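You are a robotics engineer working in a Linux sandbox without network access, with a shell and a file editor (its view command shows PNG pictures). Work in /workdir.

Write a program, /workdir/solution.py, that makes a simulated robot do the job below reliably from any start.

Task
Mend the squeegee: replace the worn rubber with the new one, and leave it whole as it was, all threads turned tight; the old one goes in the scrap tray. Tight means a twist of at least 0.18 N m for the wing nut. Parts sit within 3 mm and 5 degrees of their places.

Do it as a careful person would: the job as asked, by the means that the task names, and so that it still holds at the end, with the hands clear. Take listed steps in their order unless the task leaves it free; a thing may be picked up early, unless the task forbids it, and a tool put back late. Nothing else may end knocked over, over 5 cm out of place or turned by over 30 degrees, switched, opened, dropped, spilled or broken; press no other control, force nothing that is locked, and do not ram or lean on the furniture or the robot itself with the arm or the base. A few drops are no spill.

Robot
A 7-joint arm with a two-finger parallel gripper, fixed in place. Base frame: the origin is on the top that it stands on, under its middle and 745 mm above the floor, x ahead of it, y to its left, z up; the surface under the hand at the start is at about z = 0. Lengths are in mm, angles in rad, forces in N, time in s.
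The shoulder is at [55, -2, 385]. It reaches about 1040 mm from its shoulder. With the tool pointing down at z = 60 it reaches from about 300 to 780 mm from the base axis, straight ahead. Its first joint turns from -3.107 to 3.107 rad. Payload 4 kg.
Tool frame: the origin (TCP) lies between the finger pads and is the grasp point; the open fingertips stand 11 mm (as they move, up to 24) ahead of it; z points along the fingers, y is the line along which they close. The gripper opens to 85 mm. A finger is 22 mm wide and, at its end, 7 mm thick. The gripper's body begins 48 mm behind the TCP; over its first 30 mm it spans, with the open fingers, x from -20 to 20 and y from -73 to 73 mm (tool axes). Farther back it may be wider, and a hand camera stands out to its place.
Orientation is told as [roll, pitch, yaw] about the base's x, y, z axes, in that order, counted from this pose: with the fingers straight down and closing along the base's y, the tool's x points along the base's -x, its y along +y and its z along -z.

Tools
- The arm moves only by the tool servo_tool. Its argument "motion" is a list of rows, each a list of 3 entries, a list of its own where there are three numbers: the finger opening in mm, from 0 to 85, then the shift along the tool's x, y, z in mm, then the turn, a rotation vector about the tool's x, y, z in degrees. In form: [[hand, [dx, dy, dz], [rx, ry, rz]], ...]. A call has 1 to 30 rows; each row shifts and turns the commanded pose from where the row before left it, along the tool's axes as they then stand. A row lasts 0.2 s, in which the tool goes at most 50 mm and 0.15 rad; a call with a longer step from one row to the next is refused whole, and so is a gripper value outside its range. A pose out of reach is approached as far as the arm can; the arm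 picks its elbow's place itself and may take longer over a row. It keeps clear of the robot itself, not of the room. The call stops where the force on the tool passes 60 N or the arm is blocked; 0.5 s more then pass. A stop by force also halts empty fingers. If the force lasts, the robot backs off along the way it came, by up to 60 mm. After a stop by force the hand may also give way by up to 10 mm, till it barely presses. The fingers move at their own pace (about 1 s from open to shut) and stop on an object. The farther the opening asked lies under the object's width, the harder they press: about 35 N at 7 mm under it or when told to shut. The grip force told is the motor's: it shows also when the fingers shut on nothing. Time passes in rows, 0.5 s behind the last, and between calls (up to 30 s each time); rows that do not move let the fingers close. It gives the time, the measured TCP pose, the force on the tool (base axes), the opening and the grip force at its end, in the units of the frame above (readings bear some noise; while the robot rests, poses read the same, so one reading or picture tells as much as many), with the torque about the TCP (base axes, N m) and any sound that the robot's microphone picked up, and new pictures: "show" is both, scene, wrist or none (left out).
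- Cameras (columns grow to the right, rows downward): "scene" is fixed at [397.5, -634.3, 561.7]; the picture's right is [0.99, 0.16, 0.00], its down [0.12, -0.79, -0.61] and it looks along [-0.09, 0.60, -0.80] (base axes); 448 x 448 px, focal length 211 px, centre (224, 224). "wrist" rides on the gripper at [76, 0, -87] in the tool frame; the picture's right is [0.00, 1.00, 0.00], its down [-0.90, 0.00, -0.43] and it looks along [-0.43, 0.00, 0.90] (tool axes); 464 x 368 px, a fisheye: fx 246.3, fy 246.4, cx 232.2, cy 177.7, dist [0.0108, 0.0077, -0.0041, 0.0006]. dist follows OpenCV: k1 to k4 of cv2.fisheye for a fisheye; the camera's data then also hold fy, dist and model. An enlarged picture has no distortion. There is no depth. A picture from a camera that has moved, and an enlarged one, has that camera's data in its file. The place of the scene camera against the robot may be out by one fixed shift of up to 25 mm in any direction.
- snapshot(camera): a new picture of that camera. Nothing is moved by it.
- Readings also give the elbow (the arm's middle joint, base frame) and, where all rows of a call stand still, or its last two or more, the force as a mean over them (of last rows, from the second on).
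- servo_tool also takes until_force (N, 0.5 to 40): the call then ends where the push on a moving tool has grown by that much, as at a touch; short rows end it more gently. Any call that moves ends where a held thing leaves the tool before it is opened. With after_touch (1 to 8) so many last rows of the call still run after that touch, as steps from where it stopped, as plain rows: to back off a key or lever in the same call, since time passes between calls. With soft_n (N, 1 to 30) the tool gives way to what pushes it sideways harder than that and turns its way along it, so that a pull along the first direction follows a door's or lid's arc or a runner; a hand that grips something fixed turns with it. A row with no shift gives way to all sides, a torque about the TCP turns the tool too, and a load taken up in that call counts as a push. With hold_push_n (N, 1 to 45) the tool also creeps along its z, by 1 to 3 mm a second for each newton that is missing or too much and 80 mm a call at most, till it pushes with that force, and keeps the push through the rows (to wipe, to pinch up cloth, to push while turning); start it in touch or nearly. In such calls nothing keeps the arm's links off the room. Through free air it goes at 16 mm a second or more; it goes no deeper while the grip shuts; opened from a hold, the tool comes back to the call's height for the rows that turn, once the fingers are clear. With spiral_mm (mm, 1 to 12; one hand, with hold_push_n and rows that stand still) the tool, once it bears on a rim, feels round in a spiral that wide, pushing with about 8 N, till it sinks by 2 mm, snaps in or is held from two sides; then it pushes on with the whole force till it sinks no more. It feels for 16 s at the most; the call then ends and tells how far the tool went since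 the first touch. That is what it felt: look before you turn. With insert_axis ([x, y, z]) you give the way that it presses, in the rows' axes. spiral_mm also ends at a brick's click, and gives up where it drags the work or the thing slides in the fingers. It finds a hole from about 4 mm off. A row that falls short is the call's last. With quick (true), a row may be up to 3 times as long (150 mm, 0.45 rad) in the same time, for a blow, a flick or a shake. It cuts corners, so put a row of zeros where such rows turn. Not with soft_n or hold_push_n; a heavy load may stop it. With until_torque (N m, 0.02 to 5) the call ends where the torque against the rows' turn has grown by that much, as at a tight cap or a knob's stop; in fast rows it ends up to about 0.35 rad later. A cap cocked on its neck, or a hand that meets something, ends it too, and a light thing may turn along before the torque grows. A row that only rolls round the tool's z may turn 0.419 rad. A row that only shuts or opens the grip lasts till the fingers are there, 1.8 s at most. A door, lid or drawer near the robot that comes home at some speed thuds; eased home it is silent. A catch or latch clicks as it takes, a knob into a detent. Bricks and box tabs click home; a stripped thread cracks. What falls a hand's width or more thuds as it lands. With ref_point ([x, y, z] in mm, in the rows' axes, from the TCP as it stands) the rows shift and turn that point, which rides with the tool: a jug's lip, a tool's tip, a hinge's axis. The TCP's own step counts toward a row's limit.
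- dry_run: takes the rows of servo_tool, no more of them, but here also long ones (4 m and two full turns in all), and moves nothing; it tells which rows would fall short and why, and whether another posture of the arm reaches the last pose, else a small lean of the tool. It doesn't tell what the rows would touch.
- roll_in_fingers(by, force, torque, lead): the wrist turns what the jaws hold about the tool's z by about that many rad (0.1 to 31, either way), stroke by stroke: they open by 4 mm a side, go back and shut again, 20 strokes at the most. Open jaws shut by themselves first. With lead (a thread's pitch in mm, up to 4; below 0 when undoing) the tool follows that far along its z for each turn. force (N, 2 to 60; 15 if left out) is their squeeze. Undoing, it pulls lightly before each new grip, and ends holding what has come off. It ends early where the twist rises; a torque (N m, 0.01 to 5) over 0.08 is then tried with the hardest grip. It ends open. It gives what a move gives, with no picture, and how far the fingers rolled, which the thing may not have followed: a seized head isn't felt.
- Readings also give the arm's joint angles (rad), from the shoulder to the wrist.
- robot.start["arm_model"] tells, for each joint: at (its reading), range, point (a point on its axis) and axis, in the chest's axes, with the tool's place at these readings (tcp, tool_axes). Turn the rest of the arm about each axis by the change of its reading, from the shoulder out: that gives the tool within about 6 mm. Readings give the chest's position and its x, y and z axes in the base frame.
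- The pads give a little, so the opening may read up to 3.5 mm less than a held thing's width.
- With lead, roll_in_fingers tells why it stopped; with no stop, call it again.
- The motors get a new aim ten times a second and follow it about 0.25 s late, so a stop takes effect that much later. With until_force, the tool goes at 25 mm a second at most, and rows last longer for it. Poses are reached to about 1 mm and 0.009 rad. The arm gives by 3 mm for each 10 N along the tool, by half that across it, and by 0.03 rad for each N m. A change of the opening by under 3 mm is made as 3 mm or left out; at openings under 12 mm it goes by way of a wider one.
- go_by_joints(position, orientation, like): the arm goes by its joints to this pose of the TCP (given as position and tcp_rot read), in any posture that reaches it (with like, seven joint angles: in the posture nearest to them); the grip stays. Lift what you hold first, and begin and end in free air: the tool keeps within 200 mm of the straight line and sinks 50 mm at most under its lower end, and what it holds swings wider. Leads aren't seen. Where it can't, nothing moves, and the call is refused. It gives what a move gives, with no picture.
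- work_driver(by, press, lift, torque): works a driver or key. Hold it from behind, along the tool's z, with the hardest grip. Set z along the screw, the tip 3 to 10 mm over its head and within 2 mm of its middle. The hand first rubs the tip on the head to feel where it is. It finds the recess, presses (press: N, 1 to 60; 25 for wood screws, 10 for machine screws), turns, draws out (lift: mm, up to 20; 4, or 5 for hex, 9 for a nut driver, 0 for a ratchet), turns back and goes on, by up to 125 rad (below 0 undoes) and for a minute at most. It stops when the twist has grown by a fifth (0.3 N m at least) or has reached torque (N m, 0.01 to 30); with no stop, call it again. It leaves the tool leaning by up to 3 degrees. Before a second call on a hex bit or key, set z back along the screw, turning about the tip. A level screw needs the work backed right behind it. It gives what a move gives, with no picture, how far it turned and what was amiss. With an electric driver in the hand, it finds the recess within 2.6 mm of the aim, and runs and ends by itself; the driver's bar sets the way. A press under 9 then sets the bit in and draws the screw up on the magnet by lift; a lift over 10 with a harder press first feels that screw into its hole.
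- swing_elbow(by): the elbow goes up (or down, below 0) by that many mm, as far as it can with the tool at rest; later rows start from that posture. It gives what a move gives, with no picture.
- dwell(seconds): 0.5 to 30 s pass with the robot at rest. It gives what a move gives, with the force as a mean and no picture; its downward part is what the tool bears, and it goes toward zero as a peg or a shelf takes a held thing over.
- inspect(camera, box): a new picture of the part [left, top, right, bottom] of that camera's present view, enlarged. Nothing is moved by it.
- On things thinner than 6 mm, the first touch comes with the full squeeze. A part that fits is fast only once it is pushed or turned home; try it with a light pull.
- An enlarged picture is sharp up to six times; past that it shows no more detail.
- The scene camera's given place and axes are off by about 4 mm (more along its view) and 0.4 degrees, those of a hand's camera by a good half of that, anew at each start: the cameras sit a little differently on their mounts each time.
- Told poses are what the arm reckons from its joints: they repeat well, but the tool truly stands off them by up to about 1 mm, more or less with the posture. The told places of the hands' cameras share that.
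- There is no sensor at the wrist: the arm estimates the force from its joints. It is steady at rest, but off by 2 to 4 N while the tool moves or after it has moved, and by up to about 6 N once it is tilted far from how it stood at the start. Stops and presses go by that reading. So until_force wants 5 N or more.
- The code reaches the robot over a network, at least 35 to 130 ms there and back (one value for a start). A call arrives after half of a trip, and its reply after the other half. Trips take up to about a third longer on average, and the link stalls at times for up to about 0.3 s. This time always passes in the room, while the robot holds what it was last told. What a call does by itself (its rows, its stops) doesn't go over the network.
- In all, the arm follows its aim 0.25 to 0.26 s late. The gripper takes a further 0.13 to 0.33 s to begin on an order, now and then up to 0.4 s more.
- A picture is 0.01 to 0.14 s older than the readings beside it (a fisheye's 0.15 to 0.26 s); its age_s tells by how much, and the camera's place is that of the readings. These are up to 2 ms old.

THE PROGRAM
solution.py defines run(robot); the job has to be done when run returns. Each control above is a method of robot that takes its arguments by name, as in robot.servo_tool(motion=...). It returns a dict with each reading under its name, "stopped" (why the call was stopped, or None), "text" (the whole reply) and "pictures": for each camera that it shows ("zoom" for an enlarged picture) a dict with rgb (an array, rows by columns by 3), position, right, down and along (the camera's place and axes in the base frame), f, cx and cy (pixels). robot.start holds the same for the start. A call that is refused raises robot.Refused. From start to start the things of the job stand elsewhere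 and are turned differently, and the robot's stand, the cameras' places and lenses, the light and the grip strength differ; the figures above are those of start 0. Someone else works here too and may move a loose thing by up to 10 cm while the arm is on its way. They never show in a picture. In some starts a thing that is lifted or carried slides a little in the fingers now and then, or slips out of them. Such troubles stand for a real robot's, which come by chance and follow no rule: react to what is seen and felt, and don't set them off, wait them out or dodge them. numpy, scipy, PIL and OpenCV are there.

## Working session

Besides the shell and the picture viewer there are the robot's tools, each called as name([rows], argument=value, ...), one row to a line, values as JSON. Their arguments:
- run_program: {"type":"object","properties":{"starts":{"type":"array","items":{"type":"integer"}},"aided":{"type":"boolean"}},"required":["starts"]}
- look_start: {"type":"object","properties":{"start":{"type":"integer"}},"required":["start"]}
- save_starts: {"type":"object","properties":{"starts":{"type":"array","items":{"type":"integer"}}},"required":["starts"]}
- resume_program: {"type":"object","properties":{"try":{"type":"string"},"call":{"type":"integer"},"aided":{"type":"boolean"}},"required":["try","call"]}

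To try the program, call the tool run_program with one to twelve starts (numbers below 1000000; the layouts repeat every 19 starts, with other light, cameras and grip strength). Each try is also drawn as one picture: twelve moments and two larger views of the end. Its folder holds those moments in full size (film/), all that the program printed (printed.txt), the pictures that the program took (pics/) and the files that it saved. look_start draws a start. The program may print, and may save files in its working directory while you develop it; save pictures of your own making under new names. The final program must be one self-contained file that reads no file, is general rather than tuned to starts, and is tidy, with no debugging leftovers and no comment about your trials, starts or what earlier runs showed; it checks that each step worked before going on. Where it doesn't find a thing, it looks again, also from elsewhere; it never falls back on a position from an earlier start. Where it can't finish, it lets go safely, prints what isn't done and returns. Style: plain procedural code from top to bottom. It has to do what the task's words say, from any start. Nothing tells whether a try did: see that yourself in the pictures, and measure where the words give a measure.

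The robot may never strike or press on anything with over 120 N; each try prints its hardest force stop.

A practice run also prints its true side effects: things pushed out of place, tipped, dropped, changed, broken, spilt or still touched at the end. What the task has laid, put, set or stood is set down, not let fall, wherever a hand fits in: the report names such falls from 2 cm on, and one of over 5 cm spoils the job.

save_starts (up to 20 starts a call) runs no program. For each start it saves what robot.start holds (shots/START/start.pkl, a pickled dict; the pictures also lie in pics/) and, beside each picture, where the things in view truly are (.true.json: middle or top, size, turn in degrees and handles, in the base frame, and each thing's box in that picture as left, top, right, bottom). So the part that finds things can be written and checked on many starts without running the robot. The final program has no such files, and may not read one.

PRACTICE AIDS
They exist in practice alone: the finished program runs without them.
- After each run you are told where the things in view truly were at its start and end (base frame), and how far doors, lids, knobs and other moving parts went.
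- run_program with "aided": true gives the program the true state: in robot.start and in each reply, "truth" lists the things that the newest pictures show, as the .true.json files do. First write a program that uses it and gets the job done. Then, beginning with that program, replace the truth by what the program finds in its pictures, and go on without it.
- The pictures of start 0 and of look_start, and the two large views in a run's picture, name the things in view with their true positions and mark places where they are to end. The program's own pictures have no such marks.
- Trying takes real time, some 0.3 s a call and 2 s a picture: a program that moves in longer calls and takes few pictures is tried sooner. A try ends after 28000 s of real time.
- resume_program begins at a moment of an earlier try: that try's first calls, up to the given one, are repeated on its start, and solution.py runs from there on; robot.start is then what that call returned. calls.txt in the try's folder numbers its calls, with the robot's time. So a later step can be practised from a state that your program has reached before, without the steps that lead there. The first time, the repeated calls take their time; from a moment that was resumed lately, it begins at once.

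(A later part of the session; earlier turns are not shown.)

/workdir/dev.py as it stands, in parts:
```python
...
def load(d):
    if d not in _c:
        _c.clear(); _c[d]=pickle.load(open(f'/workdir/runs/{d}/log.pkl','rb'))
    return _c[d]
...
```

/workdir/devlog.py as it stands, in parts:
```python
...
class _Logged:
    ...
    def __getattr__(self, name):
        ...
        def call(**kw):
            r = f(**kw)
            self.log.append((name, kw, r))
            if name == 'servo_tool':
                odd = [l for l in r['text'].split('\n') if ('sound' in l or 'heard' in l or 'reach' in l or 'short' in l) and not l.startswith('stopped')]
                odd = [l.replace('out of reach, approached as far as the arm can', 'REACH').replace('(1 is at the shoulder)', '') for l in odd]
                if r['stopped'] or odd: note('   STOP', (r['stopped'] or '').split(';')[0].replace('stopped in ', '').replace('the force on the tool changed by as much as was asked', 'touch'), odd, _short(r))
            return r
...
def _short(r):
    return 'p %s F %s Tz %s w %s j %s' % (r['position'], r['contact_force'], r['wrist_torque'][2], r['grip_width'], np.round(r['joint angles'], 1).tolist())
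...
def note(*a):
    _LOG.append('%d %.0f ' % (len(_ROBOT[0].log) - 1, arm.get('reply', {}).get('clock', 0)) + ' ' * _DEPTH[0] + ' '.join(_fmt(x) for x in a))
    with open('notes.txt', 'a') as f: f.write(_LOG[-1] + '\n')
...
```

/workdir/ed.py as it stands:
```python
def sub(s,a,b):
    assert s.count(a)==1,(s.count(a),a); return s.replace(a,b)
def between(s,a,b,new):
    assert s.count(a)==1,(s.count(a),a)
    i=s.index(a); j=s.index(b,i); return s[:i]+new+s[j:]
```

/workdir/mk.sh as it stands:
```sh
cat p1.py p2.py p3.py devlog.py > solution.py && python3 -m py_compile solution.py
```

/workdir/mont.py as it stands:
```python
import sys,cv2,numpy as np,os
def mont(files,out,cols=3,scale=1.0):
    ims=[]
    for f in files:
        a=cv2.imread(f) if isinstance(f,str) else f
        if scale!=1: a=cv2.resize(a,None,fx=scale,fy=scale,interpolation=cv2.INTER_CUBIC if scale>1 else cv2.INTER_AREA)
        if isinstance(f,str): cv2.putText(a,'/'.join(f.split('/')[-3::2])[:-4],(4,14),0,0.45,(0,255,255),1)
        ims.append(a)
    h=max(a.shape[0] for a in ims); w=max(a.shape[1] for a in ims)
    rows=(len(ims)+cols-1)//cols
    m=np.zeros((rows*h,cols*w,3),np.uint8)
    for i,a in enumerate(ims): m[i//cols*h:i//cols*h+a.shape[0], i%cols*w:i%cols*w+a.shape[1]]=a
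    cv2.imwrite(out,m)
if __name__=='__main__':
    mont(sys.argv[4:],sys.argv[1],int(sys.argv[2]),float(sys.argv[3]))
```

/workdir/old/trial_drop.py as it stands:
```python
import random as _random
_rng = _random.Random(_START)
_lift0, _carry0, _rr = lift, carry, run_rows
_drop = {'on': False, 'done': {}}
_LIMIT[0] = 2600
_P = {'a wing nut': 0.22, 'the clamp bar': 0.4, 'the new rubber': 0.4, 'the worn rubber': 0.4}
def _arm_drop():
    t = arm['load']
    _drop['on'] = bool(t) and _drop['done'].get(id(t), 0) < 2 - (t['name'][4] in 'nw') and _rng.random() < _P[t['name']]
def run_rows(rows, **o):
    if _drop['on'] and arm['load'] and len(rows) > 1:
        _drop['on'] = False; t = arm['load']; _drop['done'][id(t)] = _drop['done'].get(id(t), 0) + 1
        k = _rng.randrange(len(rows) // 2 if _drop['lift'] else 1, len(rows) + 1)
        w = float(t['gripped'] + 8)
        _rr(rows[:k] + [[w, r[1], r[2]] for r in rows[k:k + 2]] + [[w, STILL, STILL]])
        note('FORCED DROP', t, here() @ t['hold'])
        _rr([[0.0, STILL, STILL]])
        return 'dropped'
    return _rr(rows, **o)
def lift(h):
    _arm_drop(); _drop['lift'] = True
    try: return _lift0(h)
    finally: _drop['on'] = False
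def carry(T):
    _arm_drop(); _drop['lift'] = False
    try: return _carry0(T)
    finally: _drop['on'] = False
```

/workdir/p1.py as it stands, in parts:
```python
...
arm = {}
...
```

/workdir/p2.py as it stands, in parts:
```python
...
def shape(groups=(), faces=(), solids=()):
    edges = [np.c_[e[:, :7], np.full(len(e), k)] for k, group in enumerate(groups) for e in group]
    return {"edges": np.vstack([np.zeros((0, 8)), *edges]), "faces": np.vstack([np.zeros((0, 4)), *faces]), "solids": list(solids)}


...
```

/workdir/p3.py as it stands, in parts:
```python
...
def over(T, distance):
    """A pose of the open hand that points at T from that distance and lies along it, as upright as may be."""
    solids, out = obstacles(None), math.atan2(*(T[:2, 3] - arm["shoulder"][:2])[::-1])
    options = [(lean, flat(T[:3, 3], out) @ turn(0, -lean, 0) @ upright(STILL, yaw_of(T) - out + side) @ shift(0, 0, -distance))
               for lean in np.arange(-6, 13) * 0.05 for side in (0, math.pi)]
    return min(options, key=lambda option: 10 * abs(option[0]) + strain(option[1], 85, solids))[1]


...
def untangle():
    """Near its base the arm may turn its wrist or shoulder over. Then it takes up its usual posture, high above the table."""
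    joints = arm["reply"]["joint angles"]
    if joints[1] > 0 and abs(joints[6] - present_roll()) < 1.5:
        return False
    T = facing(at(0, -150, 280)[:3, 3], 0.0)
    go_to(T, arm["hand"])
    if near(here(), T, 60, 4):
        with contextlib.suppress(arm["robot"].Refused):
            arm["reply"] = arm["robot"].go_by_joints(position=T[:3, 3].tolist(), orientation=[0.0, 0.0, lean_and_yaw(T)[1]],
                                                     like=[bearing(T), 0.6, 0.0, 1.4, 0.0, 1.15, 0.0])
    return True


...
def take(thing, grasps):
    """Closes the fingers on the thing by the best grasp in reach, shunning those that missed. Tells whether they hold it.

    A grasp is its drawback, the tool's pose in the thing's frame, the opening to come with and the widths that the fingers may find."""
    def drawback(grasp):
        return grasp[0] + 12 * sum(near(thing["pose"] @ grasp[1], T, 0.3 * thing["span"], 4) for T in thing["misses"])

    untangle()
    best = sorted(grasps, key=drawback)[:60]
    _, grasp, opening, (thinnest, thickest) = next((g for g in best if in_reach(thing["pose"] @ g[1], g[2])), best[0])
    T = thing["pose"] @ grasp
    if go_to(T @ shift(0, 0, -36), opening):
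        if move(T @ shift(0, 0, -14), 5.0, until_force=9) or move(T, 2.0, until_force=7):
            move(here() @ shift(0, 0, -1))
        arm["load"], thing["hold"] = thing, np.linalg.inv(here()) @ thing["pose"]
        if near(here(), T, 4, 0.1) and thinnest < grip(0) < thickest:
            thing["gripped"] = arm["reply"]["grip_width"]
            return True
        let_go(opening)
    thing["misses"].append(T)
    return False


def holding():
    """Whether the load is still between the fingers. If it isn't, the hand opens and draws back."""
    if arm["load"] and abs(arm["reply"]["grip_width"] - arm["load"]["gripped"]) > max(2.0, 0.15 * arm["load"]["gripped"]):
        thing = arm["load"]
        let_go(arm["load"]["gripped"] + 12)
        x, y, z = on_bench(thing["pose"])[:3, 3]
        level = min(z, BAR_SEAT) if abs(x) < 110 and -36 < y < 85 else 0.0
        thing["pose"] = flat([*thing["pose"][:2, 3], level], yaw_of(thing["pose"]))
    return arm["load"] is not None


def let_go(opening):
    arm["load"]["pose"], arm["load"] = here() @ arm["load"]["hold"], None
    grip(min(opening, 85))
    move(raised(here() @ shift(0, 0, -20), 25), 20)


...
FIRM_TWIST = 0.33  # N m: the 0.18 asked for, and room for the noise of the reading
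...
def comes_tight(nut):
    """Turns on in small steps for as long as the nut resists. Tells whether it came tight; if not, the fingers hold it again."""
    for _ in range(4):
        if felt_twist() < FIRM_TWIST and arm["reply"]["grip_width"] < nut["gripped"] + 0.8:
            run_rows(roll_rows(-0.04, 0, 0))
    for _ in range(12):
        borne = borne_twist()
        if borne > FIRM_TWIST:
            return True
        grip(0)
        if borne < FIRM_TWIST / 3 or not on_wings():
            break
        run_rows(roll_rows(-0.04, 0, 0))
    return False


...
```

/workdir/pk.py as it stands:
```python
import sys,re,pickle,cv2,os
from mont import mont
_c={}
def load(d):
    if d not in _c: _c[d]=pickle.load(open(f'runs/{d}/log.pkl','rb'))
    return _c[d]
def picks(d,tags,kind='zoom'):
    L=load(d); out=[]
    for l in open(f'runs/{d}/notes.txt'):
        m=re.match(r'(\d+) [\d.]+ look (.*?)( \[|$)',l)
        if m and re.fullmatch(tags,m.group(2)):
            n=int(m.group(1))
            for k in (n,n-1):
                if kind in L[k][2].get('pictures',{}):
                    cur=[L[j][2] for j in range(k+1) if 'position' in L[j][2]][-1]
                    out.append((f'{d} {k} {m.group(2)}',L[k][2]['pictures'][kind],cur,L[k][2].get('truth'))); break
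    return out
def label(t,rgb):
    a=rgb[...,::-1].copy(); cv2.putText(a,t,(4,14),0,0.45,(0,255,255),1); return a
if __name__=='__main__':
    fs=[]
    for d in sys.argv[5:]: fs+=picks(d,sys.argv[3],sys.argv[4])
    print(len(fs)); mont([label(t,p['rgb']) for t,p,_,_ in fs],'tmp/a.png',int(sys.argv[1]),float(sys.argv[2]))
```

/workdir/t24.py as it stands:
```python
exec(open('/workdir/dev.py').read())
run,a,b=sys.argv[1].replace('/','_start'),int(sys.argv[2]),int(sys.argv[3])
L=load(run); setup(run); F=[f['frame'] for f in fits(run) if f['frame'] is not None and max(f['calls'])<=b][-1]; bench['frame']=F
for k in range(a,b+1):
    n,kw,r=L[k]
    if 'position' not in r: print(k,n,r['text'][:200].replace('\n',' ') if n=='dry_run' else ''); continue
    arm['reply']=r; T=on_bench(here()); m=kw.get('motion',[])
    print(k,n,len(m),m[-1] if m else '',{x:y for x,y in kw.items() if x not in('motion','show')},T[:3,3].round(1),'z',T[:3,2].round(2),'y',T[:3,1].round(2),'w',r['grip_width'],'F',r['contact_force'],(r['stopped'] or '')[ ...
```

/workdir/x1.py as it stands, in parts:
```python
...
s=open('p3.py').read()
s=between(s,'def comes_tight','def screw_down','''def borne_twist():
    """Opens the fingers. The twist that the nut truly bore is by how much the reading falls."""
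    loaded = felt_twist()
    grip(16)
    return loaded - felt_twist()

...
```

```bash
cd /workdir && ls runs/022_start763/film; python3 - <<'E'
exec(open('/workdir/dev.py').read())
import glob
for d in sorted(glob.glob('/workdir/runs/016_start*')+glob.glob('/workdir/runs/021_start*')+glob.glob('/workdir/runs/020_start*')):
    run=d.split('/')[-1]; L=load(run)
    m=[(r['elbow'][2],k,r['joint angles'],r['position']) for k,(n,kw,r) in enumerate(L) if 'elbow' in r]
    z,k,j,p=min(m); print(run,'min elbow z %.0f at %d'%(z,k),np.round(j,1),np.round(p),'calls below 450:',sum(x[0]<450 for x in m),'of',len(m))
E
```

```text
00_0s.png
01_44s.png
02_78s.png
03_132s.png
04_211s.png
05_328s.png
06_459s.png
07_632s.png
08_782s.png
09_967s.png
10_1137s.png
11_1378s.png
016_start401 min elbow z 512 at 343 [ 0.3  1.3 -0.2  0.9  0.2  1.  -0.4] [681. 217.  27.] calls below 450: 0 of 663
016_start402 min elbow z 453 at 338 [-0.2  1.4 -0.2  0.6  0.2  1.1  0.2] [ 779. -132.   28.] calls below 450: 0 of 561
016_start403 min elbow z 461 at 342 [ 0.3  1.4 -0.   0.6  0.1  1.  -0.3] [776. 219.  28.] calls below 450: 0 of 549
016_start404 min elbow z 459 at 342 [ 0.3  1.4  0.   0.6  0.   1.  -0.3] [777. 219.  28.] calls below 450: 0 of 533
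016_start408 min elbow z 475 at 343 [-0.3  1.4 -0.1  0.7  0.1  1.1  0.2] [ 730. -184.   27.] calls below 450: 0 of 573
016_start410 min elbow z 474 at 346 [ 1.2  1.4 -0.2  0.7  0.2  1.   0.2] [284. 680.  28.] calls below 450: 0 of 564
016_start412 min elbow z 437 at 566 [-0.8  1.5 -1.1  0.6  1.1  1.4  0.8] [ 644. -380.   75.] calls below 450: 7 of 541
016_start413 min elbow z 450 at 337 [-0.4  1.4 -0.2  0.5  0.2  1.2  0.3] [ 730. -233.   28.] calls below 450: 1 of 560
016_start416 min elbow z 453 at 753 [-0.8  1.4 -1.1  0.8  1.1  1.3  1.1] [ 658. -315.   75.] calls below 450: 0 of 709
016_start420 min elbow z 514 at 343 [ 0.3  1.3 -0.2  0.9  0.3  1.  -0.5] [680. 218.  26.] calls below 450: 0 of 571
016_start422 min elbow z 456 at 342 [ 0.3  1.4 -0.   0.6  0.1  1.  -0.3] [779. 217.  28.] calls below 450: 0 of 564
016_start423 min elbow z 455 at 348 [ 0.3  1.4  0.   0.6  0.   1.  -0.3] [780. 218.  28.] calls below 450: 0 of 543
020_start570 min elbow z 296 at 319 [-2.3  1.8 -1.   2.   0.8  0.2  1.3] [ 320. -340.   21.] calls below 450: 37 of 429
020_start572 min elbow z 285 at 188 [-1.2  1.8 -1.   1.9  0.7  0.7  1.6] [396.  91.  21.] calls below 450: 47 of 470
020_start578 min elbow z 382 at 435 [ 0.8  1.6 -0.7  2.   2.2  1.9 -3. ] [401. 340.  20.] calls below 450: 23 of 438
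020_start581 min elbow z 293 at 569 [-0.4  1.8 -1.1  1.8  0.9  0.1  1. ] [459. 387.  22.] calls below 450: 33 of 487
020_start584 min elbow z 282 at 490 [-2.   1.8 -1.   1.9 -0.4 -0.1  2.4] [ 435. -339.   20.] calls below 450: 40 of 395
020_start588 min elbow z 336 at 554 [-0.8  1.7 -1.3  1.2  0.6  1.1  0. ] [585.  51.  54.] calls below 450: 36 of 435
021_start574 min elbow z 461 at 406 [ 0.3  1.4  0.   0.6  0.   1.  -0.3] [778. 218.  29.] calls below 450: 0 of 669
021_start576 min elbow z 452 at 338 [ 0.2  1.4 -0.3  0.6  0.4  1.  -0.5] [779. 219.  28.] calls below 450: 0 of 867
021_start579 min elbow z 460 at 458 [-0.3  1.4 -0.1  0.6  0.1  1.2  0.2] [ 737. -184.   26.] calls below 450: 0 of 710
021_start580 min elbow z 476 at 345 [ 0.3  1.4 -0.1  0.7  0.1  0.9 -0.4] [777. 217.  34.] calls below 450: 0 of 847
021_start582 min elbow z 386 at 151 [-1.6  1.6 -0.6  2.   0.9 -0.6  0.8] [ 488. -290.   20.] calls below 450: 6 of 715
021_start584 min elbow z 307 at 313 [-1.8  1.8 -1.   1.7  2.3 -0.  -0.4] [ 492. -396.   20.] calls below 450: 9 of 688
021_start585 min elbow z 345 at 722 [-1.8  1.7 -0.8  2.1  0.8 -0.4  1.1] [ 452. -289.   21.] calls below 450: 21 of 747
021_start586 min elbow z 470 at 375 [ 0.4  1.4  0.   0.6  0.1  0.8 -0.3] [799. 276.  41.] calls below 450: 0 of 888
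021_start587 min elbow z 436 at 653 [-0.9  1.5 -1.2  1.1  1.3  1.3  0.9] [ 616. -287.   36.] calls below 450: 10 of 654
021_start588 min elbow z 477 at 348 [ 0.4  1.4 -0.2  0.7  0.2  1.   0.2] [681. 350.  28.] calls below 450: 0 of 660
```

```bash
cd /workdir && python3 - <<'E'
import cv2,numpy as np
a=[cv2.imread('runs/022_start763/film/%s.png'%n) for n in ('08_782s','09_967s','10_1137s')]
print(a[0].shape)
h=a[0].shape[0]
cv2.imwrite('tmp/a.png',np.hstack([cv2.resize(x[int(.1*h):int(.75*h),int(.15*h):int(.9*h)],(480,416),interpolation=cv2.INTER_CUBIC) for x in a]))
E
awk '{t=$2; if (t>860 && t<975) printf "%s:%s:%s ", $1,$2,substr($4,1,2)}' runs/022_start763/calls.txt
```

```text
(400, 640, 3)
457:863.7:se 458:866.0:se 459:868.6:se 460:871.9:se 461:874.1:se 462:876.7:se 463:880.2:se 464:882.4:se 465:885.0:se 466:888.4:se 467:890.5:se 468:898.9:se 469:899.7:se 470:900.5:se 471:901.3:se 472:902.0:se 473:903.3:se 474:904.6:se 475:908.2:se 476:910.2:se 477:916.4:se 478:917.1:se 479:917.9:se 480:918.7:se 481:919.5:se 482:921.1:se 483:922.4:se 484:926.5:se 485:928.5:se 486:935.9:se 487:936.7:se 488:937.5:se 489:938.2:se 490:939.0:se 491:940.2:se 492:941.6:se 493:942.4:se 494:943.5:se 495:945.1:se 496:946.3:se 497:947.5:se 498:948.6:dw 499:948.8:in 500:949.8:se 501:950.9:dw 502:951.0:in 503:957.3:se 504:958.5:dw 505:958.5:in 506:959.7:se 507:960.8:dw 508:960.9:in 509:962.0:dr 510:963.0:se 511:964.5:se 512:966.5:se 513:967.9:se 514:969.4:se 515:970.8:se 516:972.0:se 517:973.6:se 518:974.7:dw 519:974.8:in 
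```

View /workdir/tmp/a.png

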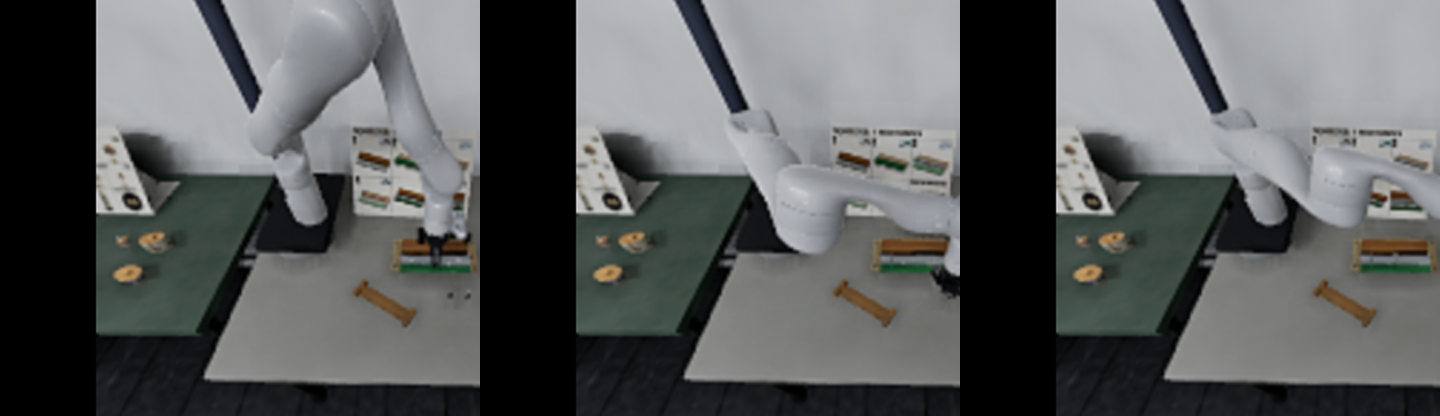

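```bash
cd /workdir && python3 - <<'E'
from ed import *
s=open('p3.py').read()
s=sub(s,'''    """Near its base the arm may turn its wrist or shoulder over. Then it takes up its usual posture, high above the table."""
    joints = arm["reply"]["joint angles"]
''','''    """Raises an elbow that has swung low. If the wrist or shoulder has turned over, takes up the usual posture high above the table."""
    if arm["reply"]["elbow"][2] < 500 and abs(arm["reply"]["joint angles"][2]) > 0.6:
        with contextlib.suppress(arm["robot"].Refused):
            arm["reply"] = arm["robot"].swing_elbow(by=200)
    joints = arm["reply"]["joint angles"]
''')
s=sub(s,'''        let_go(opening)
    thing["misses"].append(T)
''','''        let_go(opening)
    print(f"Missed {thing['name']}.")
    thing["misses"].append(T)
''')
s=sub(s,'''        thing = arm["load"]
        let_go(arm["load"]["gripped"] + 12)
''','''        thing = arm["load"]
        print(f"Lost hold of {thing['name']}.")
        let_go(thing["gripped"] + 12)
''')
s=sub(s,'''        if borne > FIRM_TWIST:
            return True
''','''        if borne > FIRM_TWIST:
            print(f"A wing nut is tight at {borne:.2f} N m.")
            return True
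''')
open('p3.py','w').write(s)
s=open('devlog.py').read()
s=sub(s,"            if name == 'servo_tool':","            if name == 'swing_elbow': note('   SWING', self.log[-2][2].get('elbow'), r['elbow'], r['stopped'], _short(r))\n            if name == 'servo_tool':")
open('devlog.py','w').write(s)
E
cp old/trial_drop.py trial.py; sh mk.sh
```

```text
(no output)
```

run_program(starts=[763,772,773,774,777,778], aided=true)

```text
start 763: the program ran to its end; ended at 1141 s after 692 calls; force stops 0; side effects: sq handle was pushed out of place; picture: runs/023_start763/film.png
truly, at the start (base frame, mm): new rubber middle [318.0, -381.0, 5.0], turned -173.0 degrees; clamp bar middle [460.0, -135.0, 39.0], turned 0.0 degrees; wing nut middle [385.0, -135.0, 54.0], turned 0.0 degrees; wing nut middle [460.0, -135.0, 54.0], turned 0.0 degrees; worn rubber middle [460.0, -146.0, 29.0], turned 0.0 degrees; scrap top [780.0, -135.0, 4.0], turned 0.0 degrees; wooden rest middle [306.0, -265.0, 8.0], turned -31.0 degrees
truly, at the end (base frame, mm): new rubber middle [318.0, -381.0, 5.0], turned -173.0 degrees; clamp bar middle [565.0, -309.0, 6.0], turned 0.0 degrees; wing nut middle [504.0, -240.0, 9.0], turned 60.0 degrees; wing nut middle [651.0, -253.0, 9.0], turned -89.0 degrees; worn rubber middle [571.0, -316.0, 17.0], turned -180.0 degrees; scrap top [778.0, -133.0, 4.0], turned -1.0 degrees; wooden rest middle [306.0, -265.0, 8.0], turned -31.0 degrees
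Lost hold of a wing nut.
Lost hold of a wing nut.
Missed the clamp bar.
Missed the worn rubber.
Lost hold of the worn rubber.
Stopped, because the scrap tray can't be found. Not done: put the worn rubber in the tray, fit the new rubber, fit the clamp bar, screw the wing nuts tight, check the squeegee.

start 772: the program ran to its end; ended at 1609 s after 854 calls; force stops 0; side effects: none; picture: runs/023_start772/film.png
truly, at the start (base frame, mm): new rubber middle [197.0, -297.0, 5.0], turned -164.0 degrees; clamp bar middle [460.0, -185.0, 39.0], turned 0.0 degrees; wing nut middle [385.0, -185.0, 54.0], turned 0.0 degrees; wing nut middle [460.0, -185.0, 54.0], turned 0.0 degrees; wing nut middle [535.0, -185.0, 54.0], turned 0.0 degrees; worn rubber middle [460.0, -196.0, 29.0], turned 0.0 degrees; scrap top [780.0, -185.0, 4.0], turned 0.0 degrees; squeegee handle middle [460.0, -150.0, 34.0], turned 0.0 degrees; leaflet middle [412.0, 94.0, 133.0], turned -9.0 degrees; wooden rest middle [140.0, -206.0, 8.0], turned 0.0 degrees
truly, at the end (base frame, mm): new rubber middle [460.0, -196.0, 28.0], turned 0.0 degrees; clamp bar middle [460.0, -184.0, 39.0], turned 0.0 degrees; wing nut middle [385.0, -185.0, 54.0], turned -102.0 degrees; wing nut middle [460.0, -185.0, 54.0], turned 83.0 degrees; wing nut middle [535.0, -186.0, 54.0], turned 81.0 degrees; worn rubber middle [782.0, -185.0, 9.0], turned 0.0 degrees; scrap top [781.0, -185.0, 4.0], turned 0.0 degrees; squeegee handle middle [460.0, -150.0, 34.0], turned 0.0 degrees; leaflet middle [412.0, 94.0, 133.0], turned -9.0 degrees; wooden rest middle [140.0, -206.0, 8.0], turned 0.0 degrees; scrap tray middle [781.0, -185.0, 13.0], turned 0.0 degrees
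Lost hold of a wing nut.
Lost hold of a wing nut.
Lost hold of the clamp bar.
Missed the clamp bar.
Lost hold of the clamp bar.
Missed the clamp bar.
A wing nut is tight at 0.36 N m.
A wing nut is tight at 0.35 N m.
A wing nut is tight at 0.35 N m.
The squeegee is mended.

start 773: the program ran to its end; ended at 1509 s after 827 calls; force stops 0; side effects: none; picture: runs/023_start773/film.png
truly, at the start (base frame, mm): new rubber middle [142.0, -297.0, 21.0], turned 2.0 degrees; clamp bar middle [460.0, -235.0, 39.0], turned 0.0 degrees; wing nut middle [385.0, -235.0, 54.0], turned 0.0 degrees; wing nut middle [460.0, -235.0, 54.0], turned 0.0 degrees; wing nut middle [535.0, -235.0, 54.0], turned 0.0 degrees; worn rubber middle [460.0, -246.0, 29.0], turned 0.0 degrees; scrap top [780.0, -235.0, 4.0], turned 0.0 degrees; leaflet middle [593.0, 81.0, 133.0], turned 0.0 degrees; squeegee handle middle [460.0, -200.0, 34.0], turned 0.0 degrees
truly, at the end (base frame, mm): new rubber middle [461.0, -245.0, 28.0], turned 0.0 degrees; clamp bar middle [460.0, -235.0, 39.0], turned 0.0 degrees; wing nut middle [385.0, -235.0, 54.0], turned 68.0 degrees; wing nut middle [460.0, -235.0, 54.0], turned 74.0 degrees; wing nut middle [535.0, -236.0, 54.0], turned 72.0 degrees; worn rubber middle [781.0, -233.0, 9.0], turned 0.0 degrees; scrap top [781.0, -235.0, 4.0], turned 0.0 degrees; squeegee handle middle [460.0, -200.0, 34.0], turned 0.0 degrees; leaflet middle [593.0, 81.0, 133.0], turned 0.0 degrees; scrap tray middle [781.0, -235.0, 13.0], turned 0.0 degrees; wooden rest middle [142.0, -296.0, 8.0], turned 2.0 degrees
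Lost hold of a wing nut.
Lost hold of the worn rubber.
Lost hold of the new rubber.
Lost hold of the new rubber.
Missed the clamp bar.
A wing nut is tight at 0.47 N m.
A wing nut is tight at 0.36 N m.
Lost hold of a wing nut.
A wing nut is tight at 0.42 N m.
The squeegee is mended.

start 774: the program ran to its end; ended at 1432 s after 771 calls; force stops 0; side effects: none; picture: runs/023_start774/film.png
truly, at the start (base frame, mm): new rubber middle [188.0, -353.0, 5.0], turned 2.0 degrees; clamp bar middle [410.0, -235.0, 39.0], turned 0.0 degrees; wing nut middle [335.0, -235.0, 54.0], turned 0.0 degrees; wing nut middle [410.0, -235.0, 54.0], turned 0.0 degrees; wing nut middle [485.0, -235.0, 54.0], turned 0.0 degrees; worn rubber middle [410.0, -246.0, 29.0], turned 0.0 degrees; scrap top [730.0, -235.0, 4.0], turned 0.0 degrees; leaflet middle [448.0, 94.0, 133.0], turned -7.0 degrees; squeegee handle middle [410.0, -200.0, 34.0], turned 0.0 degrees; scrap tray middle [730.0, -235.0, 13.0], turned 0.0 degrees
truly, at the end (base frame, mm): new rubber middle [410.0, -246.0, 28.0], turned 0.0 degrees; clamp bar middle [410.0, -234.0, 39.0], turned 0.0 degrees; wing nut middle [335.0, -235.0, 54.0], turned 59.0 degrees; wing nut middle [410.0, -235.0, 54.0], turned 63.0 degrees; wing nut middle [485.0, -236.0, 54.0], turned 72.0 degrees; worn rubber middle [729.0, -233.0, 9.0], turned 1.0 degrees; scrap top [731.0, -235.0, 4.0], turned 0.0 degrees; squeegee handle middle [410.0, -200.0, 34.0], turned 0.0 degrees; leaflet middle [448.0, 94.0, 133.0], turned -7.0 degrees; wooden rest middle [90.0, -256.0, 8.0], turned 0.0 degrees; scrap tray middle [731.0, -235.0, 13.0], turned 0.0 degrees
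Lost hold of a wing nut.
Lost hold of the clamp bar.
Lost hold of the worn rubber.
A wing nut is tight at 0.45 N m.
A wing nut is tight at 0.46 N m.
A wing nut is tight at 0.39 N m.
The squeegee is mended.

start 777: the program ran to its end; ended at 1461 s after 776 calls; force stops 0; side effects: none; picture: runs/023_start777/film.png
truly, at the start (base frame, mm): new rubber middle [146.0, -267.0, 5.0], turned -20.0 degrees; clamp bar middle [460.0, -185.0, 39.0], turned 0.0 degrees; wing nut middle [385.0, -185.0, 54.0], turned 0.0 degrees; wing nut middle [460.0, -185.0, 54.0], turned 0.0 degrees; wing nut middle [535.0, -185.0, 54.0], turned 0.0 degrees; worn rubber middle [460.0, -196.0, 29.0], turned 0.0 degrees; scrap top [780.0, -185.0, 4.0], turned 0.0 degrees; squeegee handle middle [460.0, -150.0, 34.0], turned 0.0 degrees; wooden rest middle [157.0, -192.0, 8.0], turned -9.0 degrees
truly, at the end (base frame, mm): new rubber middle [460.0, -195.0, 28.0], turned 0.0 degrees; clamp bar middle [460.0, -184.0, 39.0], turned 0.0 degrees; wing nut middle [385.0, -184.0, 54.0], turned 71.0 degrees; wing nut middle [460.0, -184.0, 54.0], turned 83.0 degrees; wing nut middle [535.0, -184.0, 54.0], turned 79.0 degrees; worn rubber middle [778.0, -182.0, 9.0], turned 0.0 degrees; scrap top [781.0, -185.0, 4.0], turned 0.0 degrees; squeegee handle middle [460.0, -149.0, 34.0], turned 0.0 degrees; leaflet middle [426.0, 92.0, 133.0], turned -15.0 degrees; wooden rest middle [156.0, -188.0, 8.0], turned -7.0 degrees; scrap tray middle [781.0, -185.0, 13.0], turned 0.0 degrees
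Lost hold of the worn rubber.
Lost hold of the new rubber.
Lost hold of a wing nut.
A wing nut is tight at 0.44 N m.
A wing nut is tight at 0.34 N m.
A wing nut is tight at 0.44 N m.
The squeegee is mended.

start 778: the program ran to its end; ended at 1462 s after 786 calls; force stops 0; side effects: none; picture: runs/023_start778/film.png
truly, at the start (base frame, mm): new rubber middle [224.0, -245.0, 7.0], turned -133.0 degrees; clamp bar middle [456.0, 124.0, 39.0], turned 45.0 degrees; wing nut middle [403.0, 71.0, 54.0], turned 45.0 degrees; wing nut middle [456.0, 124.0, 54.0], turned 45.0 degrees; wing nut middle [509.0, 177.0, 54.0], turned 45.0 degrees; worn rubber middle [464.0, 116.0, 29.0], turned 45.0 degrees; scrap top [682.0, 350.0, 4.0], turned 45.0 degrees; squeegee handle middle [431.0, 149.0, 34.0], turned 45.0 degrees; leaflet middle [325.0, 375.0, 133.0], turned 44.0 degrees
truly, at the end (base frame, mm): new rubber middle [464.0, 117.0, 28.0], turned 45.0 degrees; clamp bar middle [457.0, 125.0, 39.0], turned 45.0 degrees; wing nut middle [403.0, 71.0, 54.0], turned -60.0 degrees; wing nut middle [456.0, 124.0, 54.0], turned 121.0 degrees; wing nut middle [509.0, 177.0, 54.0], turned 122.0 degrees; worn rubber middle [683.0, 353.0, 9.0], turned 45.0 degrees; scrap top [683.0, 350.0, 4.0], turned 45.0 degrees; squeegee handle middle [431.0, 149.0, 34.0], turned 45.0 degrees; leaflet middle [325.0, 375.0, 133.0], turned 44.0 degrees; scrap tray middle [683.0, 350.0, 13.0], turned 45.0 degrees; wooden rest middle [252.0, -151.0, 8.0], turned 35.0 degrees
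Lost hold of a wing nut.
Lost hold of a wing nut.
Lost hold of the worn rubber.
Missed the new rubber.
A wing nut is tight at 0.37 N m.
A wing nut is tight at 0.41 N m.
A wing nut is tight at 0.47 N m.
The squeegee is mended.
```

```bash
cd /workdir && grep -v " stroke " runs/023_start763/notes.txt | awk '$1>330' | head -70 | cut -c1-210; grep -h SWING runs/023*/notes.txt | cut -c1-200 | head -20
```

```text
332 565  study a wing nut = (0.83 <13.6 3.9 52.9 y-89.3 t98.3>) err [-0.2, -0.3, 0.5] yaw -0 tilt 98
335 571  bare_place 100.0 = <111.0 -105.0 0.0 y-0.0 t0.0>
341 578  study a wing nut = (0.83 <13.3 4.0 52.6 y-89.4 t98.5>) err [-0.5, -0.2, 0.3] yaw -0 tilt 98
341 578  pick_up_nut a wing nut = False
347 584  study a wing nut = (0.85 <13.2 4.3 52.3 y-89.4 t98.4>) err [-0.6, 0.1, 0.0] yaw -0 tilt 98
350 590  bare_place 100.0 = <111.0 -105.0 0.0 y-0.0 t0.0>
356 597  study a wing nut = (0.84 <13.4 4.1 53.0 y-89.3 t98.3>) err [-0.4, -0.1, 0.6] yaw -0 tilt 98
356 597  pick_up_nut a wing nut = False
362 603  study a wing nut = (0.85 <13.7 3.9 52.9 y-89.3 t98.5>) err [-0.1, -0.3, 0.6] yaw -0 tilt 98
365 608  bare_place 100.0 = <111.0 -105.0 0.0 y-0.0 t0.0>
371 616  study a wing nut = (0.84 <13.2 4.1 52.4 y-89.4 t98.4>) err [-0.5, -0.1, 0.1] yaw -0 tilt 98
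371 616  pick_up_nut a wing nut = False
377 622  study a wing nut = (0.79 <13.2 4.2 52.3 y-89.3 t98.3>) err [-0.6, 0.0, -0.1] yaw -0 tilt 98
380 627  bare_place 100.0 = <111.0 -105.0 0.0 y-0.0 t0.0>
386 634  study a wing nut = (0.85 <13.4 4.0 52.8 y-89.3 t98.4>) err [-0.4, -0.2, 0.4] yaw -0 tilt 98
386 634  pick_up_nut a wing nut = False
386 634 park_nut = False
386 634 > park_nut a wing nut
392 641  study a wing nut = (0.81 <74.4 0.0 45.0 y179.7 t0.0>) err [-0.3, 0.3, 0.2] yaw -0 tilt 0
395 646  bare_place 156.25 = <156.0 -105.0 0.0 y-0.0 t0.0>
401 654  study a wing nut = (0.81 <74.4 0.1 45.0 y179.8 t0.0>) err [-0.2, 0.4, 0.2] yaw -0 tilt 0
406 662   take a wing nut = True ([-0.01, 0.08, 35.5] lean 0.0 roll 0.28 p [533.9, -134.7, 80.3] F [-0.3, 0.3, 1.8] Tz 0.0 w 3.5 j [-0.4, 0.9, -0.1, 1.7, 0.2, 0.6, 0.1])
451 791   comes_off = True p [547.3, -134.0, 92.8] F [-0.3, 1.2, 0.9] Tz 0.01 w 3.5 j [-0.5, 0.9, -0.4, 1.6, 0.6, 0.7, 1.1]
452 792  unscrew a wing nut = True
452 792  > stand_nut a wing nut <156.0 -105.0 0.0 y-0.0 t0.0>
453 795    FORCED DROP a wing nut <157.0 -104.1 49.2 y-119.6 t0.3>
454 796   go_to <156.0 -105.0 71.6 y60.0 t180.0> = False p [616.5, -238.9, 87.0] F [0.3, -0.4, 1.7] Tz 0.07 w 0.0 j [-0.6, 1.1, -0.4, 1.2, 0.5, 0.9, 1.2]
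456 799   LOST a wing nut <157.0 -104.1 0.0 y-119.6 t0.0>
456 799  stand_nut = None
462 804  study a wing nut = (0.15 <142.4 -92.9 -0.0 y-99.9 t0.0>) err [11.8, -9.6, 4.2] yaw 18 tilt 114
462 804  SEARCH a wing nut <157.0 -104.1 0.0 y-119.6 t0.0>
465 809  candidate <137.1 -86.8 9.1 y-118.3 t114.2>
471 816  study a wing nut = (0.84 <137.8 -87.5 10.1 y-117.8 t114.1>) err [-0.2, -0.2, 1.3] yaw 0 tilt 114
474 823  bare_place 156.25 = <198.0 -117.0 0.0 y-0.0 t0.0>
480 830  study a wing nut = (0.86 <137.6 -87.3 9.7 y-117.8 t114.2>) err [-0.5, -0.1, 0.9] yaw 0 tilt 114
485 842   take a wing nut = True ([-0.15, 21.26, 8.24] lean 1.5 roll 3.01 p [582.9, -214.5, 25.8] F [0.6, -0.6, 3.4] Tz 0.07 w 34.6 j [0.1, 1.1, 0.6, 1.9, 0.9, -0.5, 1.9])
487 845  pick_up_nut a wing nut = True
487 845  > stand_nut a wing nut <198.0 -117.0 0.0 y-0.0 t0.0>
487 845       lifted way 15.0 27 <178.7 -117.2 52.9 y0.0 t118.1>
491 853       STOP row 16: touch () p [638.9, -252.2, 20.7] F [0.0, -1.0, 0.8] Tz 0.3 w 34.6 j [-0.9, 1.4, -0.3, 1.8, 0.7, -0.9, 0.3]
491 857   lower <178.7 -117.2 18.9 y0.0 t118.1> = 1.81 p [638.9, -252.2, 20.7] F [0.0, -1.0, 0.8] Tz 0.3 w 34.6 j [-0.9, 1.4, -0.3, 1.8, 0.7, -0.9, 0.3]
493 859  stand_nut = None
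505 874  study a wing nut = (0.75 <191.2 -118.6 0.0 y91.5 t0.0>) err [-0.4, -0.3, 0.2] yaw 1 tilt 0
505 874 park_nut = True
508 879 bare_place -90 = <111.0 -192.0 0.0 y-0.0 t0.0>
511 883 bare_place 95 = <105.0 -174.0 0.0 y-0.0 t0.0>
511 883 > transfer the clamp bar (<105.0 -174.0 0.0 y-0.0 t0.0>)
517 890  study the clamp bar = (0.71 <-1.4 0.1 33.0 y-0.2 t0.0>) err [-1.0, 0.4, 0.0] yaw -0 tilt 0
524 906  take the clamp bar = False ([-6.2, 0.44, 28.2] lean 0.24 roll 0.39 p [447.9, -134.5, 103.9] F [0.0, -0.7, 0.7] Tz 0.06 w 31.7 j [-0.5, 0.7, -0.2, 2.2, 0.4, 0.0, 0.0])
524 906 transfer = False
530 911 study the clamp bar = (0.74 <-1.2 -1.3 33.0 y179.7 t0.0>) err [-0.8, -0.0, 0.0] yaw -0 tilt 0
533 917 bare_place -90 = <111.0 -192.0 0.0 y-0.0 t0.0>
536 920 bare_place 95 = <105.0 -174.0 0.0 y-0.0 t0.0>
536 920 > transfer the clamp bar (<105.0 -174.0 0.0 y-0.0 t0.0>)
542 927  study the clamp bar = (0.73 <-0.9 -1.4 33.0 y-0.3 t0.0>) err [-0.5, -0.1, 0.0] yaw -0 tilt 0
547 936  take the clamp bar = True ([29.84, -0.27, 26.1] lean 0.01 roll 0.31 p [488.3, -136.4, 59.2] F [-0.4, 2.2, 1.8] Tz 0.05 w 24.0 j [-0.4, 0.9, -0.1, 1.9, 0.2, 0.4, 0.1])
551 942   check_hold the clamp bar = True (0.9 [-0.21, -0.02, 0.05, 0.01, -0.01, 0.01] err [-0.6, -0.1, 0.8] yaw 0 tilt 0)
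554 950   lower <134.8 -174.3 25.8 y0.2 t179.6> = 0.45 p [594.3, -308.5, 26.2] F [-1.9, 1.9, 4.5] Tz 0.04 w 24.0 j [-0.6, 1.2, -0.1, 1.2, 0.2, 0.8, 0.4]
554 950  set_down the clamp bar = True
556 953 transfer = True
562 959 study the clamp bar = (0.93 <104.4 -173.7 0.0 y-179.8 t0.0>) err [-1.2, 0.6, 0.0] yaw 0 tilt 0
568 967 study the scrap tray = (0.83 <319.8 2.7 -0.0 y-0.1 t0.0>) err [-0.8, 3.0, -0.5] yaw -0 tilt 0
568 967 > transfer the worn rubber (<319.8 13.7 4.0 y-0.1 t0.0> <319.8 -8.3 4.0 y179.9 t0.0>)
574 975  study the worn rubber = (0.7 <-1.2 -0.3 24.0 y-0.3 t0.0>) err [-0.9, -0.0, -0.5] yaw -0 tilt 0
577 978      STOP row 4: touch () p [454.2, -146.3, 74.9] F [-1.0, -0.2, 2.9] Tz 0.08 w 57.3 j [-0.5, 0.8, -0.1, 2.0, 0.2, 0.3, 0.2]
580 983  take the worn rubber = False ([-4.19, -11.2, 51.3] lean 0.08 roll 0.37 p [452.6, -146.1, 121.0] F [0.7, 0.9, 0.0] Tz 0.04 w 57.3 j [-0.5, 0.7, -0.1, 2.0, 0.2, 0.4, 0.2])
580 983 transfer = False
586 990 study the scrap tray = (0.79 <319.8 2.0 -0.0 y0.4 t0.0>) err [-0.8, 2.4, -0.5] yaw 0 tilt 0
592 997 study the worn rubber = (0.7 <-0.8 -0.4 24.0 y-0.4 t0.0>) err [-0.6, -0.1, -0.5] yaw -0 tilt 0
598 1005 study the scrap tray = (0.83 <319.7 2.8 -0.0 y-180.0 t0.0>) err [-0.9, 3.2, -0.5] yaw 0 tilt 0
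661 1101      SWING (448.1 -127.8 487.0) (430.1 -162.0 502.0) None p [624.0, -316.1, 78.8] F [0.2, -0.2, 0.2] Tz 0.02 w 60.5 j [-0.4, 1.3, 0.3, 0.7, -0.2, 1.3, -2.6]
667 1223        SWING None (351.0 -255.1 550.1) None p [588.8, -380.5, 76.7] F [-2.5, -1.9, -0.4] Tz -0.08 w 85.2 j [-0.7, 1.2, -0.2, 1.0, 0.2, 1.0, 1.0]
```

View /workdir/runs/023_start763/film.png

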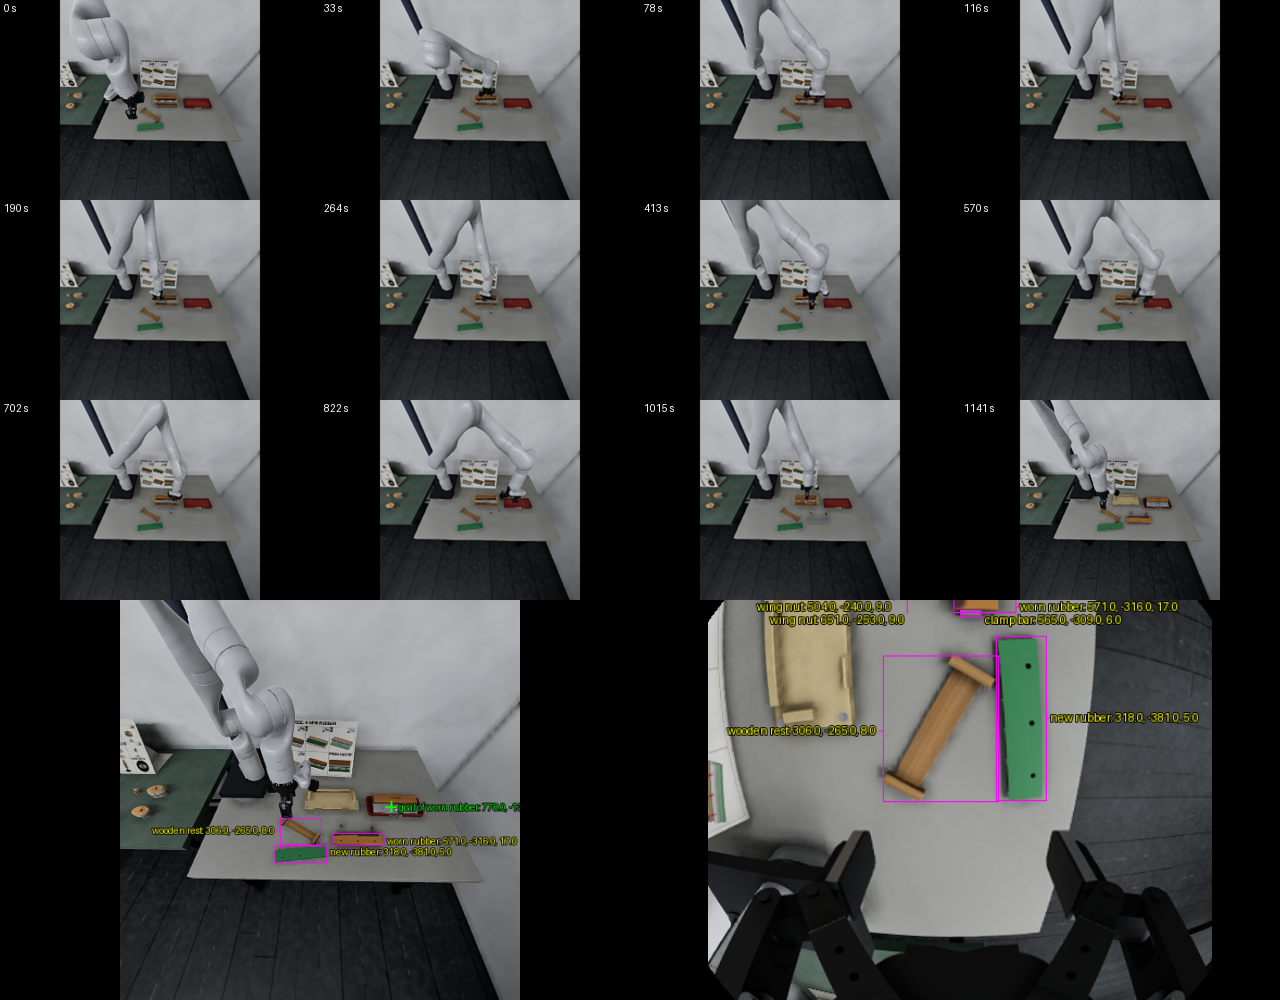

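```bash
cd /workdir && grep -v " stroke " runs/023_start763/notes.txt | awk '$1>=598' | head -24 | cut -c1-230; grep -v " stroke " runs/023_start763/notes.txt | awk '$1>=150 && $1<215' | cut -c1-160| head -14; python3 t24.py 023/763 605 622 | cut -c1-200
```

```text
598 1005 study the scrap tray = (0.83 <319.7 2.8 -0.0 y-180.0 t0.0>) err [-0.9, 3.2, -0.5] yaw 0 tilt 0
598 1005 > transfer the worn rubber (<319.7 -8.2 4.0 y-180.0 t0.0> <319.7 13.8 4.0 y0.0 t0.0>)
604 1012  study the worn rubber = (0.73 <-1.0 -0.4 24.0 y-0.4 t0.0>) err [-0.8, -0.1, -0.5] yaw -0 tilt 0
609 1023  take the worn rubber = True ([-45.24, -11.35, 22.7] lean 0.0 roll 0.38 p [413.0, -145.9, 47.1] F [0.0, -1.9, 4.5] Tz 0.19 w 48.0 j [-0.4, 0.8, -0.0, 2.1, 0.2, 0.2, 0.2])
610 1025  FORCED DROP the worn rubber <-1.6 0.2 57.7 y-0.4 t0.1>
613 1030  LOST the worn rubber <-1.3 0.2 33.0 y-0.4 t0.0>
613 1030 transfer = False
619 1037 study the scrap tray = (0.82 <319.9 2.6 -0.0 y-0.1 t0.0>) err [-0.8, 2.9, -0.5] yaw -0 tilt 0
625 1044 study the worn rubber = (0.73 <-2.0 0.5 28.1 y-0.3 t9.8>) err [-1.7, 0.2, 0.7] yaw -0 tilt 11
631 1053 study the scrap tray = (0.8 <319.8 2.1 -0.0 y0.4 t0.0>) err [-0.9, 2.5, -0.5] yaw 0 tilt 0
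631 1053 > transfer the worn rubber (<319.7 13.1 4.0 y0.4 t0.0> <319.9 -8.9 4.0 y-179.6 t0.0>)
637 1060  study the worn rubber = (0.73 <-2.0 0.5 28.1 y-0.3 t9.7>) err [-1.8, 0.2, 0.7] yaw -0 tilt 11
642 1069  take the worn rubber = True ([-45.12, -11.46, 22.69] lean 0.0 roll 0.51 p [412.0, -148.6, 48.5] F [-0.6, 1.7, 2.9] Tz 0.14 w 48.0 j [-0.7, 0.9, -0.2, 2.0, 0.1, 0.3, 0.5])
647 1077   check_hold the worn rubber = True (0.84 [0.23, -0.02, -6.4, -0.25, 5.98, -0.28] err [-0.1, 0.4, 0.2] yaw 0 tilt 6)
650 1079       STOP row 14: touch () p [731.0, -132.9, 50.4] F [-0.5, 1.0, 1.9] Tz 0.02 w 48.6 j [-0.2, 1.2, -0.1, 1.0, 0.1, 0.9, 0.2]
650 1082   lower <271.6 1.5 27.3 y0.6 t174.1> = 23.08 p [731.0, -132.9, 50.4] F [-0.5, 1.0, 1.9] Tz 0.02 w 48.6 j [-0.2, 1.2, -0.1, 1.0, 0.1, 0.9, 0.2]
650 1082  set_down the worn rubber = False
654 1091   check_hold the worn rubber = True (0.91 [0.22, -0.92, -1.44, 0.21, 4.27, -0.07] err [-0.4, 0.2, 0.3] yaw 0 tilt 5)
657 1093       STOP row 19: touch () p [621.2, -315.5, 34.6] F [0.1, 0.6, 3.7] Tz 0.06 w 48.3 j [-0.3, 1.4, 0.6, 0.7, -0.5, 1.3, -2.5]
657 1098   lower <161.0 -181.4 21.6 y-179.9 t169.9> = 12.99 p [621.2, -315.5, 34.6] F [0.1, 0.6, 3.7] Tz 0.06 w 48.3 j [-0.3, 1.4, 0.6, 0.7, -0.5, 1.3, -2.5]
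657 1098  set_down the worn rubber = False
658 1098     STOP row 3: touch () p [620.9, -316.0, 34.5] F [-0.6, 1.0, 1.4] Tz 0.16 w 48.3 j [-0.3, 1.4, 0.6, 0.7, -0.5, 1.3, -2.5]
660 1101 transfer = False
661 1101      SWING (448.1 -127.8 487.0) (430.1 -162.0 502.0) None p [624.0, -316.1, 78.8] F [0.2, -0.2, 0.2] Tz 0.02 w 60.5 j [-0.4, 1.3, 0.3, 0.7, -0.2, 1.3, -2.6]
190 383   comes_off = True p [473.1, -135.1, 92.2] F [-2.1, 1.4, -0.2] Tz 0.08 w 3.5 j [-0.8, 0.9, -0.7, 1.9, 0.9, 0.7, 0.8]
191 384   FORCED DROP a wing nut <13.5 -0.2 64.6 y-108.5 t0.3>
194 388   LOST a wing nut <13.5 -0.1 33.0 y-108.5 t0.0>
194 388  unscrew a wing nut = False
212 408  study a wing nut = (0.33 <13.8 21.2 38.4 y-4.8 t19.7>) err [9.5, 20.6, -3.9] yaw 84 tilt 98
212 408  SEARCH a wing nut <13.5 -0.1 33.0 y-108.5 t0.0>
605 dry_run every row is in reach
606 servo_tool 4 [57.0, [0.0, -0.0, 28.6], [-0.0, -0.0, 0.0]] {} [-46.5 -10.5  82. ] z [-0.  0. -1.] y [-0.01 -1.    0.  ] w 57.3 F [-0.1, 2.1, 2.0]  
607 servo_tool 5 [57.0, [0.1, 0.2, 4.3], [0.0, 0.0, 0.0]] {'until_force': 9} [-45.6 -11.2  61. ] z [-0.  0. -1.] y [-0.01 -1.    0.  ] w 57.3 F [-0.5, 1.1, 1.2]  
608 servo_tool 8 [57.0, [-0.0, -0.0, 1.8], [0.0, 0.0, 0.0]] {'until_force': 7} [-46.4 -11.4  46.7] z [ 0.  0. -1.] y [-0.01 -1.    0.  ] w 57.3 F [0.4, 0.0, 1.2]  
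609 servo_tool 1 [0.0, [0.0, 0.0, 0.0], [0.0, 0.0, 0.0]] {} [-46.4 -11.2  47.1] z [-0. -0. -1.] y [-0.01 -1.    0.  ] w 48.0 F [0.0, -1.9, 4.5]  
610 servo_tool 6 [56.0, [0.0, 0.0, 0.0], [0.0, 0.0, 0.0]] {} [-46.9 -10.8  80.5] z [-0.  0. -1.] y [-0.01 -1.    0.  ] w 56.3 F [-0.5, 1.0, 1.4]  
611 servo_tool 1 [0.0, [0.0, 0.0, 0.0], [0.0, 0.0, 0.0]] {} [-46.6 -10.8  80.3] z [-0.  0. -1.] y [-0.01 -1.    0.  ] w 0.0 F [-0.4, 1.8, 1.2]  
612 servo_tool 1 [60.0, [0.0, 0.0, 0.0], [0.0, 0.0, 0.0]] {} [-46.5 -10.8  80.2] z [-0.  0. -1.] y [-0.01 -1.    0.  ] w 60.5 F [-0.4, 1.8, 1.3]  
613 servo_tool 3 [60.0, [-0.0, -0.0, -15.0], [0.0, -0.0, 0.0]] {} [-46.1 -11.1 126.1] z [-0. -0. -1.] y [-0.01 -1.    0.  ] w 60.5 F [0.0, -0.6, 2.0]  
614 servo_tool 13 [85.0, [31.3, 6.2, 2.9], [-0.1, 0.6, -0.0]] {} [299.6 -79.8 200.9] z [ 0.1  -0.01 -0.99] y [-0.   -1.    0.01] w 85.1 F [0.1, 0.2, 1.1]  
615 dwell 0  {'seconds': 0.5} [299.4 -80.  201.1] z [ 0.1  -0.01 -0.99] y [-0.   -1.    0.01] w 85.1 F [0.4, 0.4, 1.6]  
616 inspect 
617 servo_tool 4 [85.0, [-0.2, 0.0, 2.1], [-0.0, 0.0, -0.0]] {} [300.1   6.8 198.6] z [ 0.1  -0.02 -0.99] y [-0.   -1.    0.02] w 85.1 F [0.2, 0.7, 1.1]  
618 dwell 0  {'seconds': 0.5} [300.2   6.5 198.7] z [ 0.1  -0.02 -0.99] y [-0.   -1.    0.02] w 85.1 F [0.1, 0.6, 1.1]  
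619 inspect 
620 servo_tool 12 [85.0, [0.0, -0.0, 25.4], [-0.0, 0.0, 0.0]] {} [ -1.7 -59.9 149.4] z [-0.  0. -1.] y [-0. -1. -0.] w 85.1 F [-1.3, 0.1, 1.1]  
621 dwell 0  {'seconds': 0.5} [ -2.  -60.4 149.4] z [-0.  0. -1.] y [-0. -1. -0.] w 85.1 F [-0.3, 0.5, 0.8]  
622 inspect 
```

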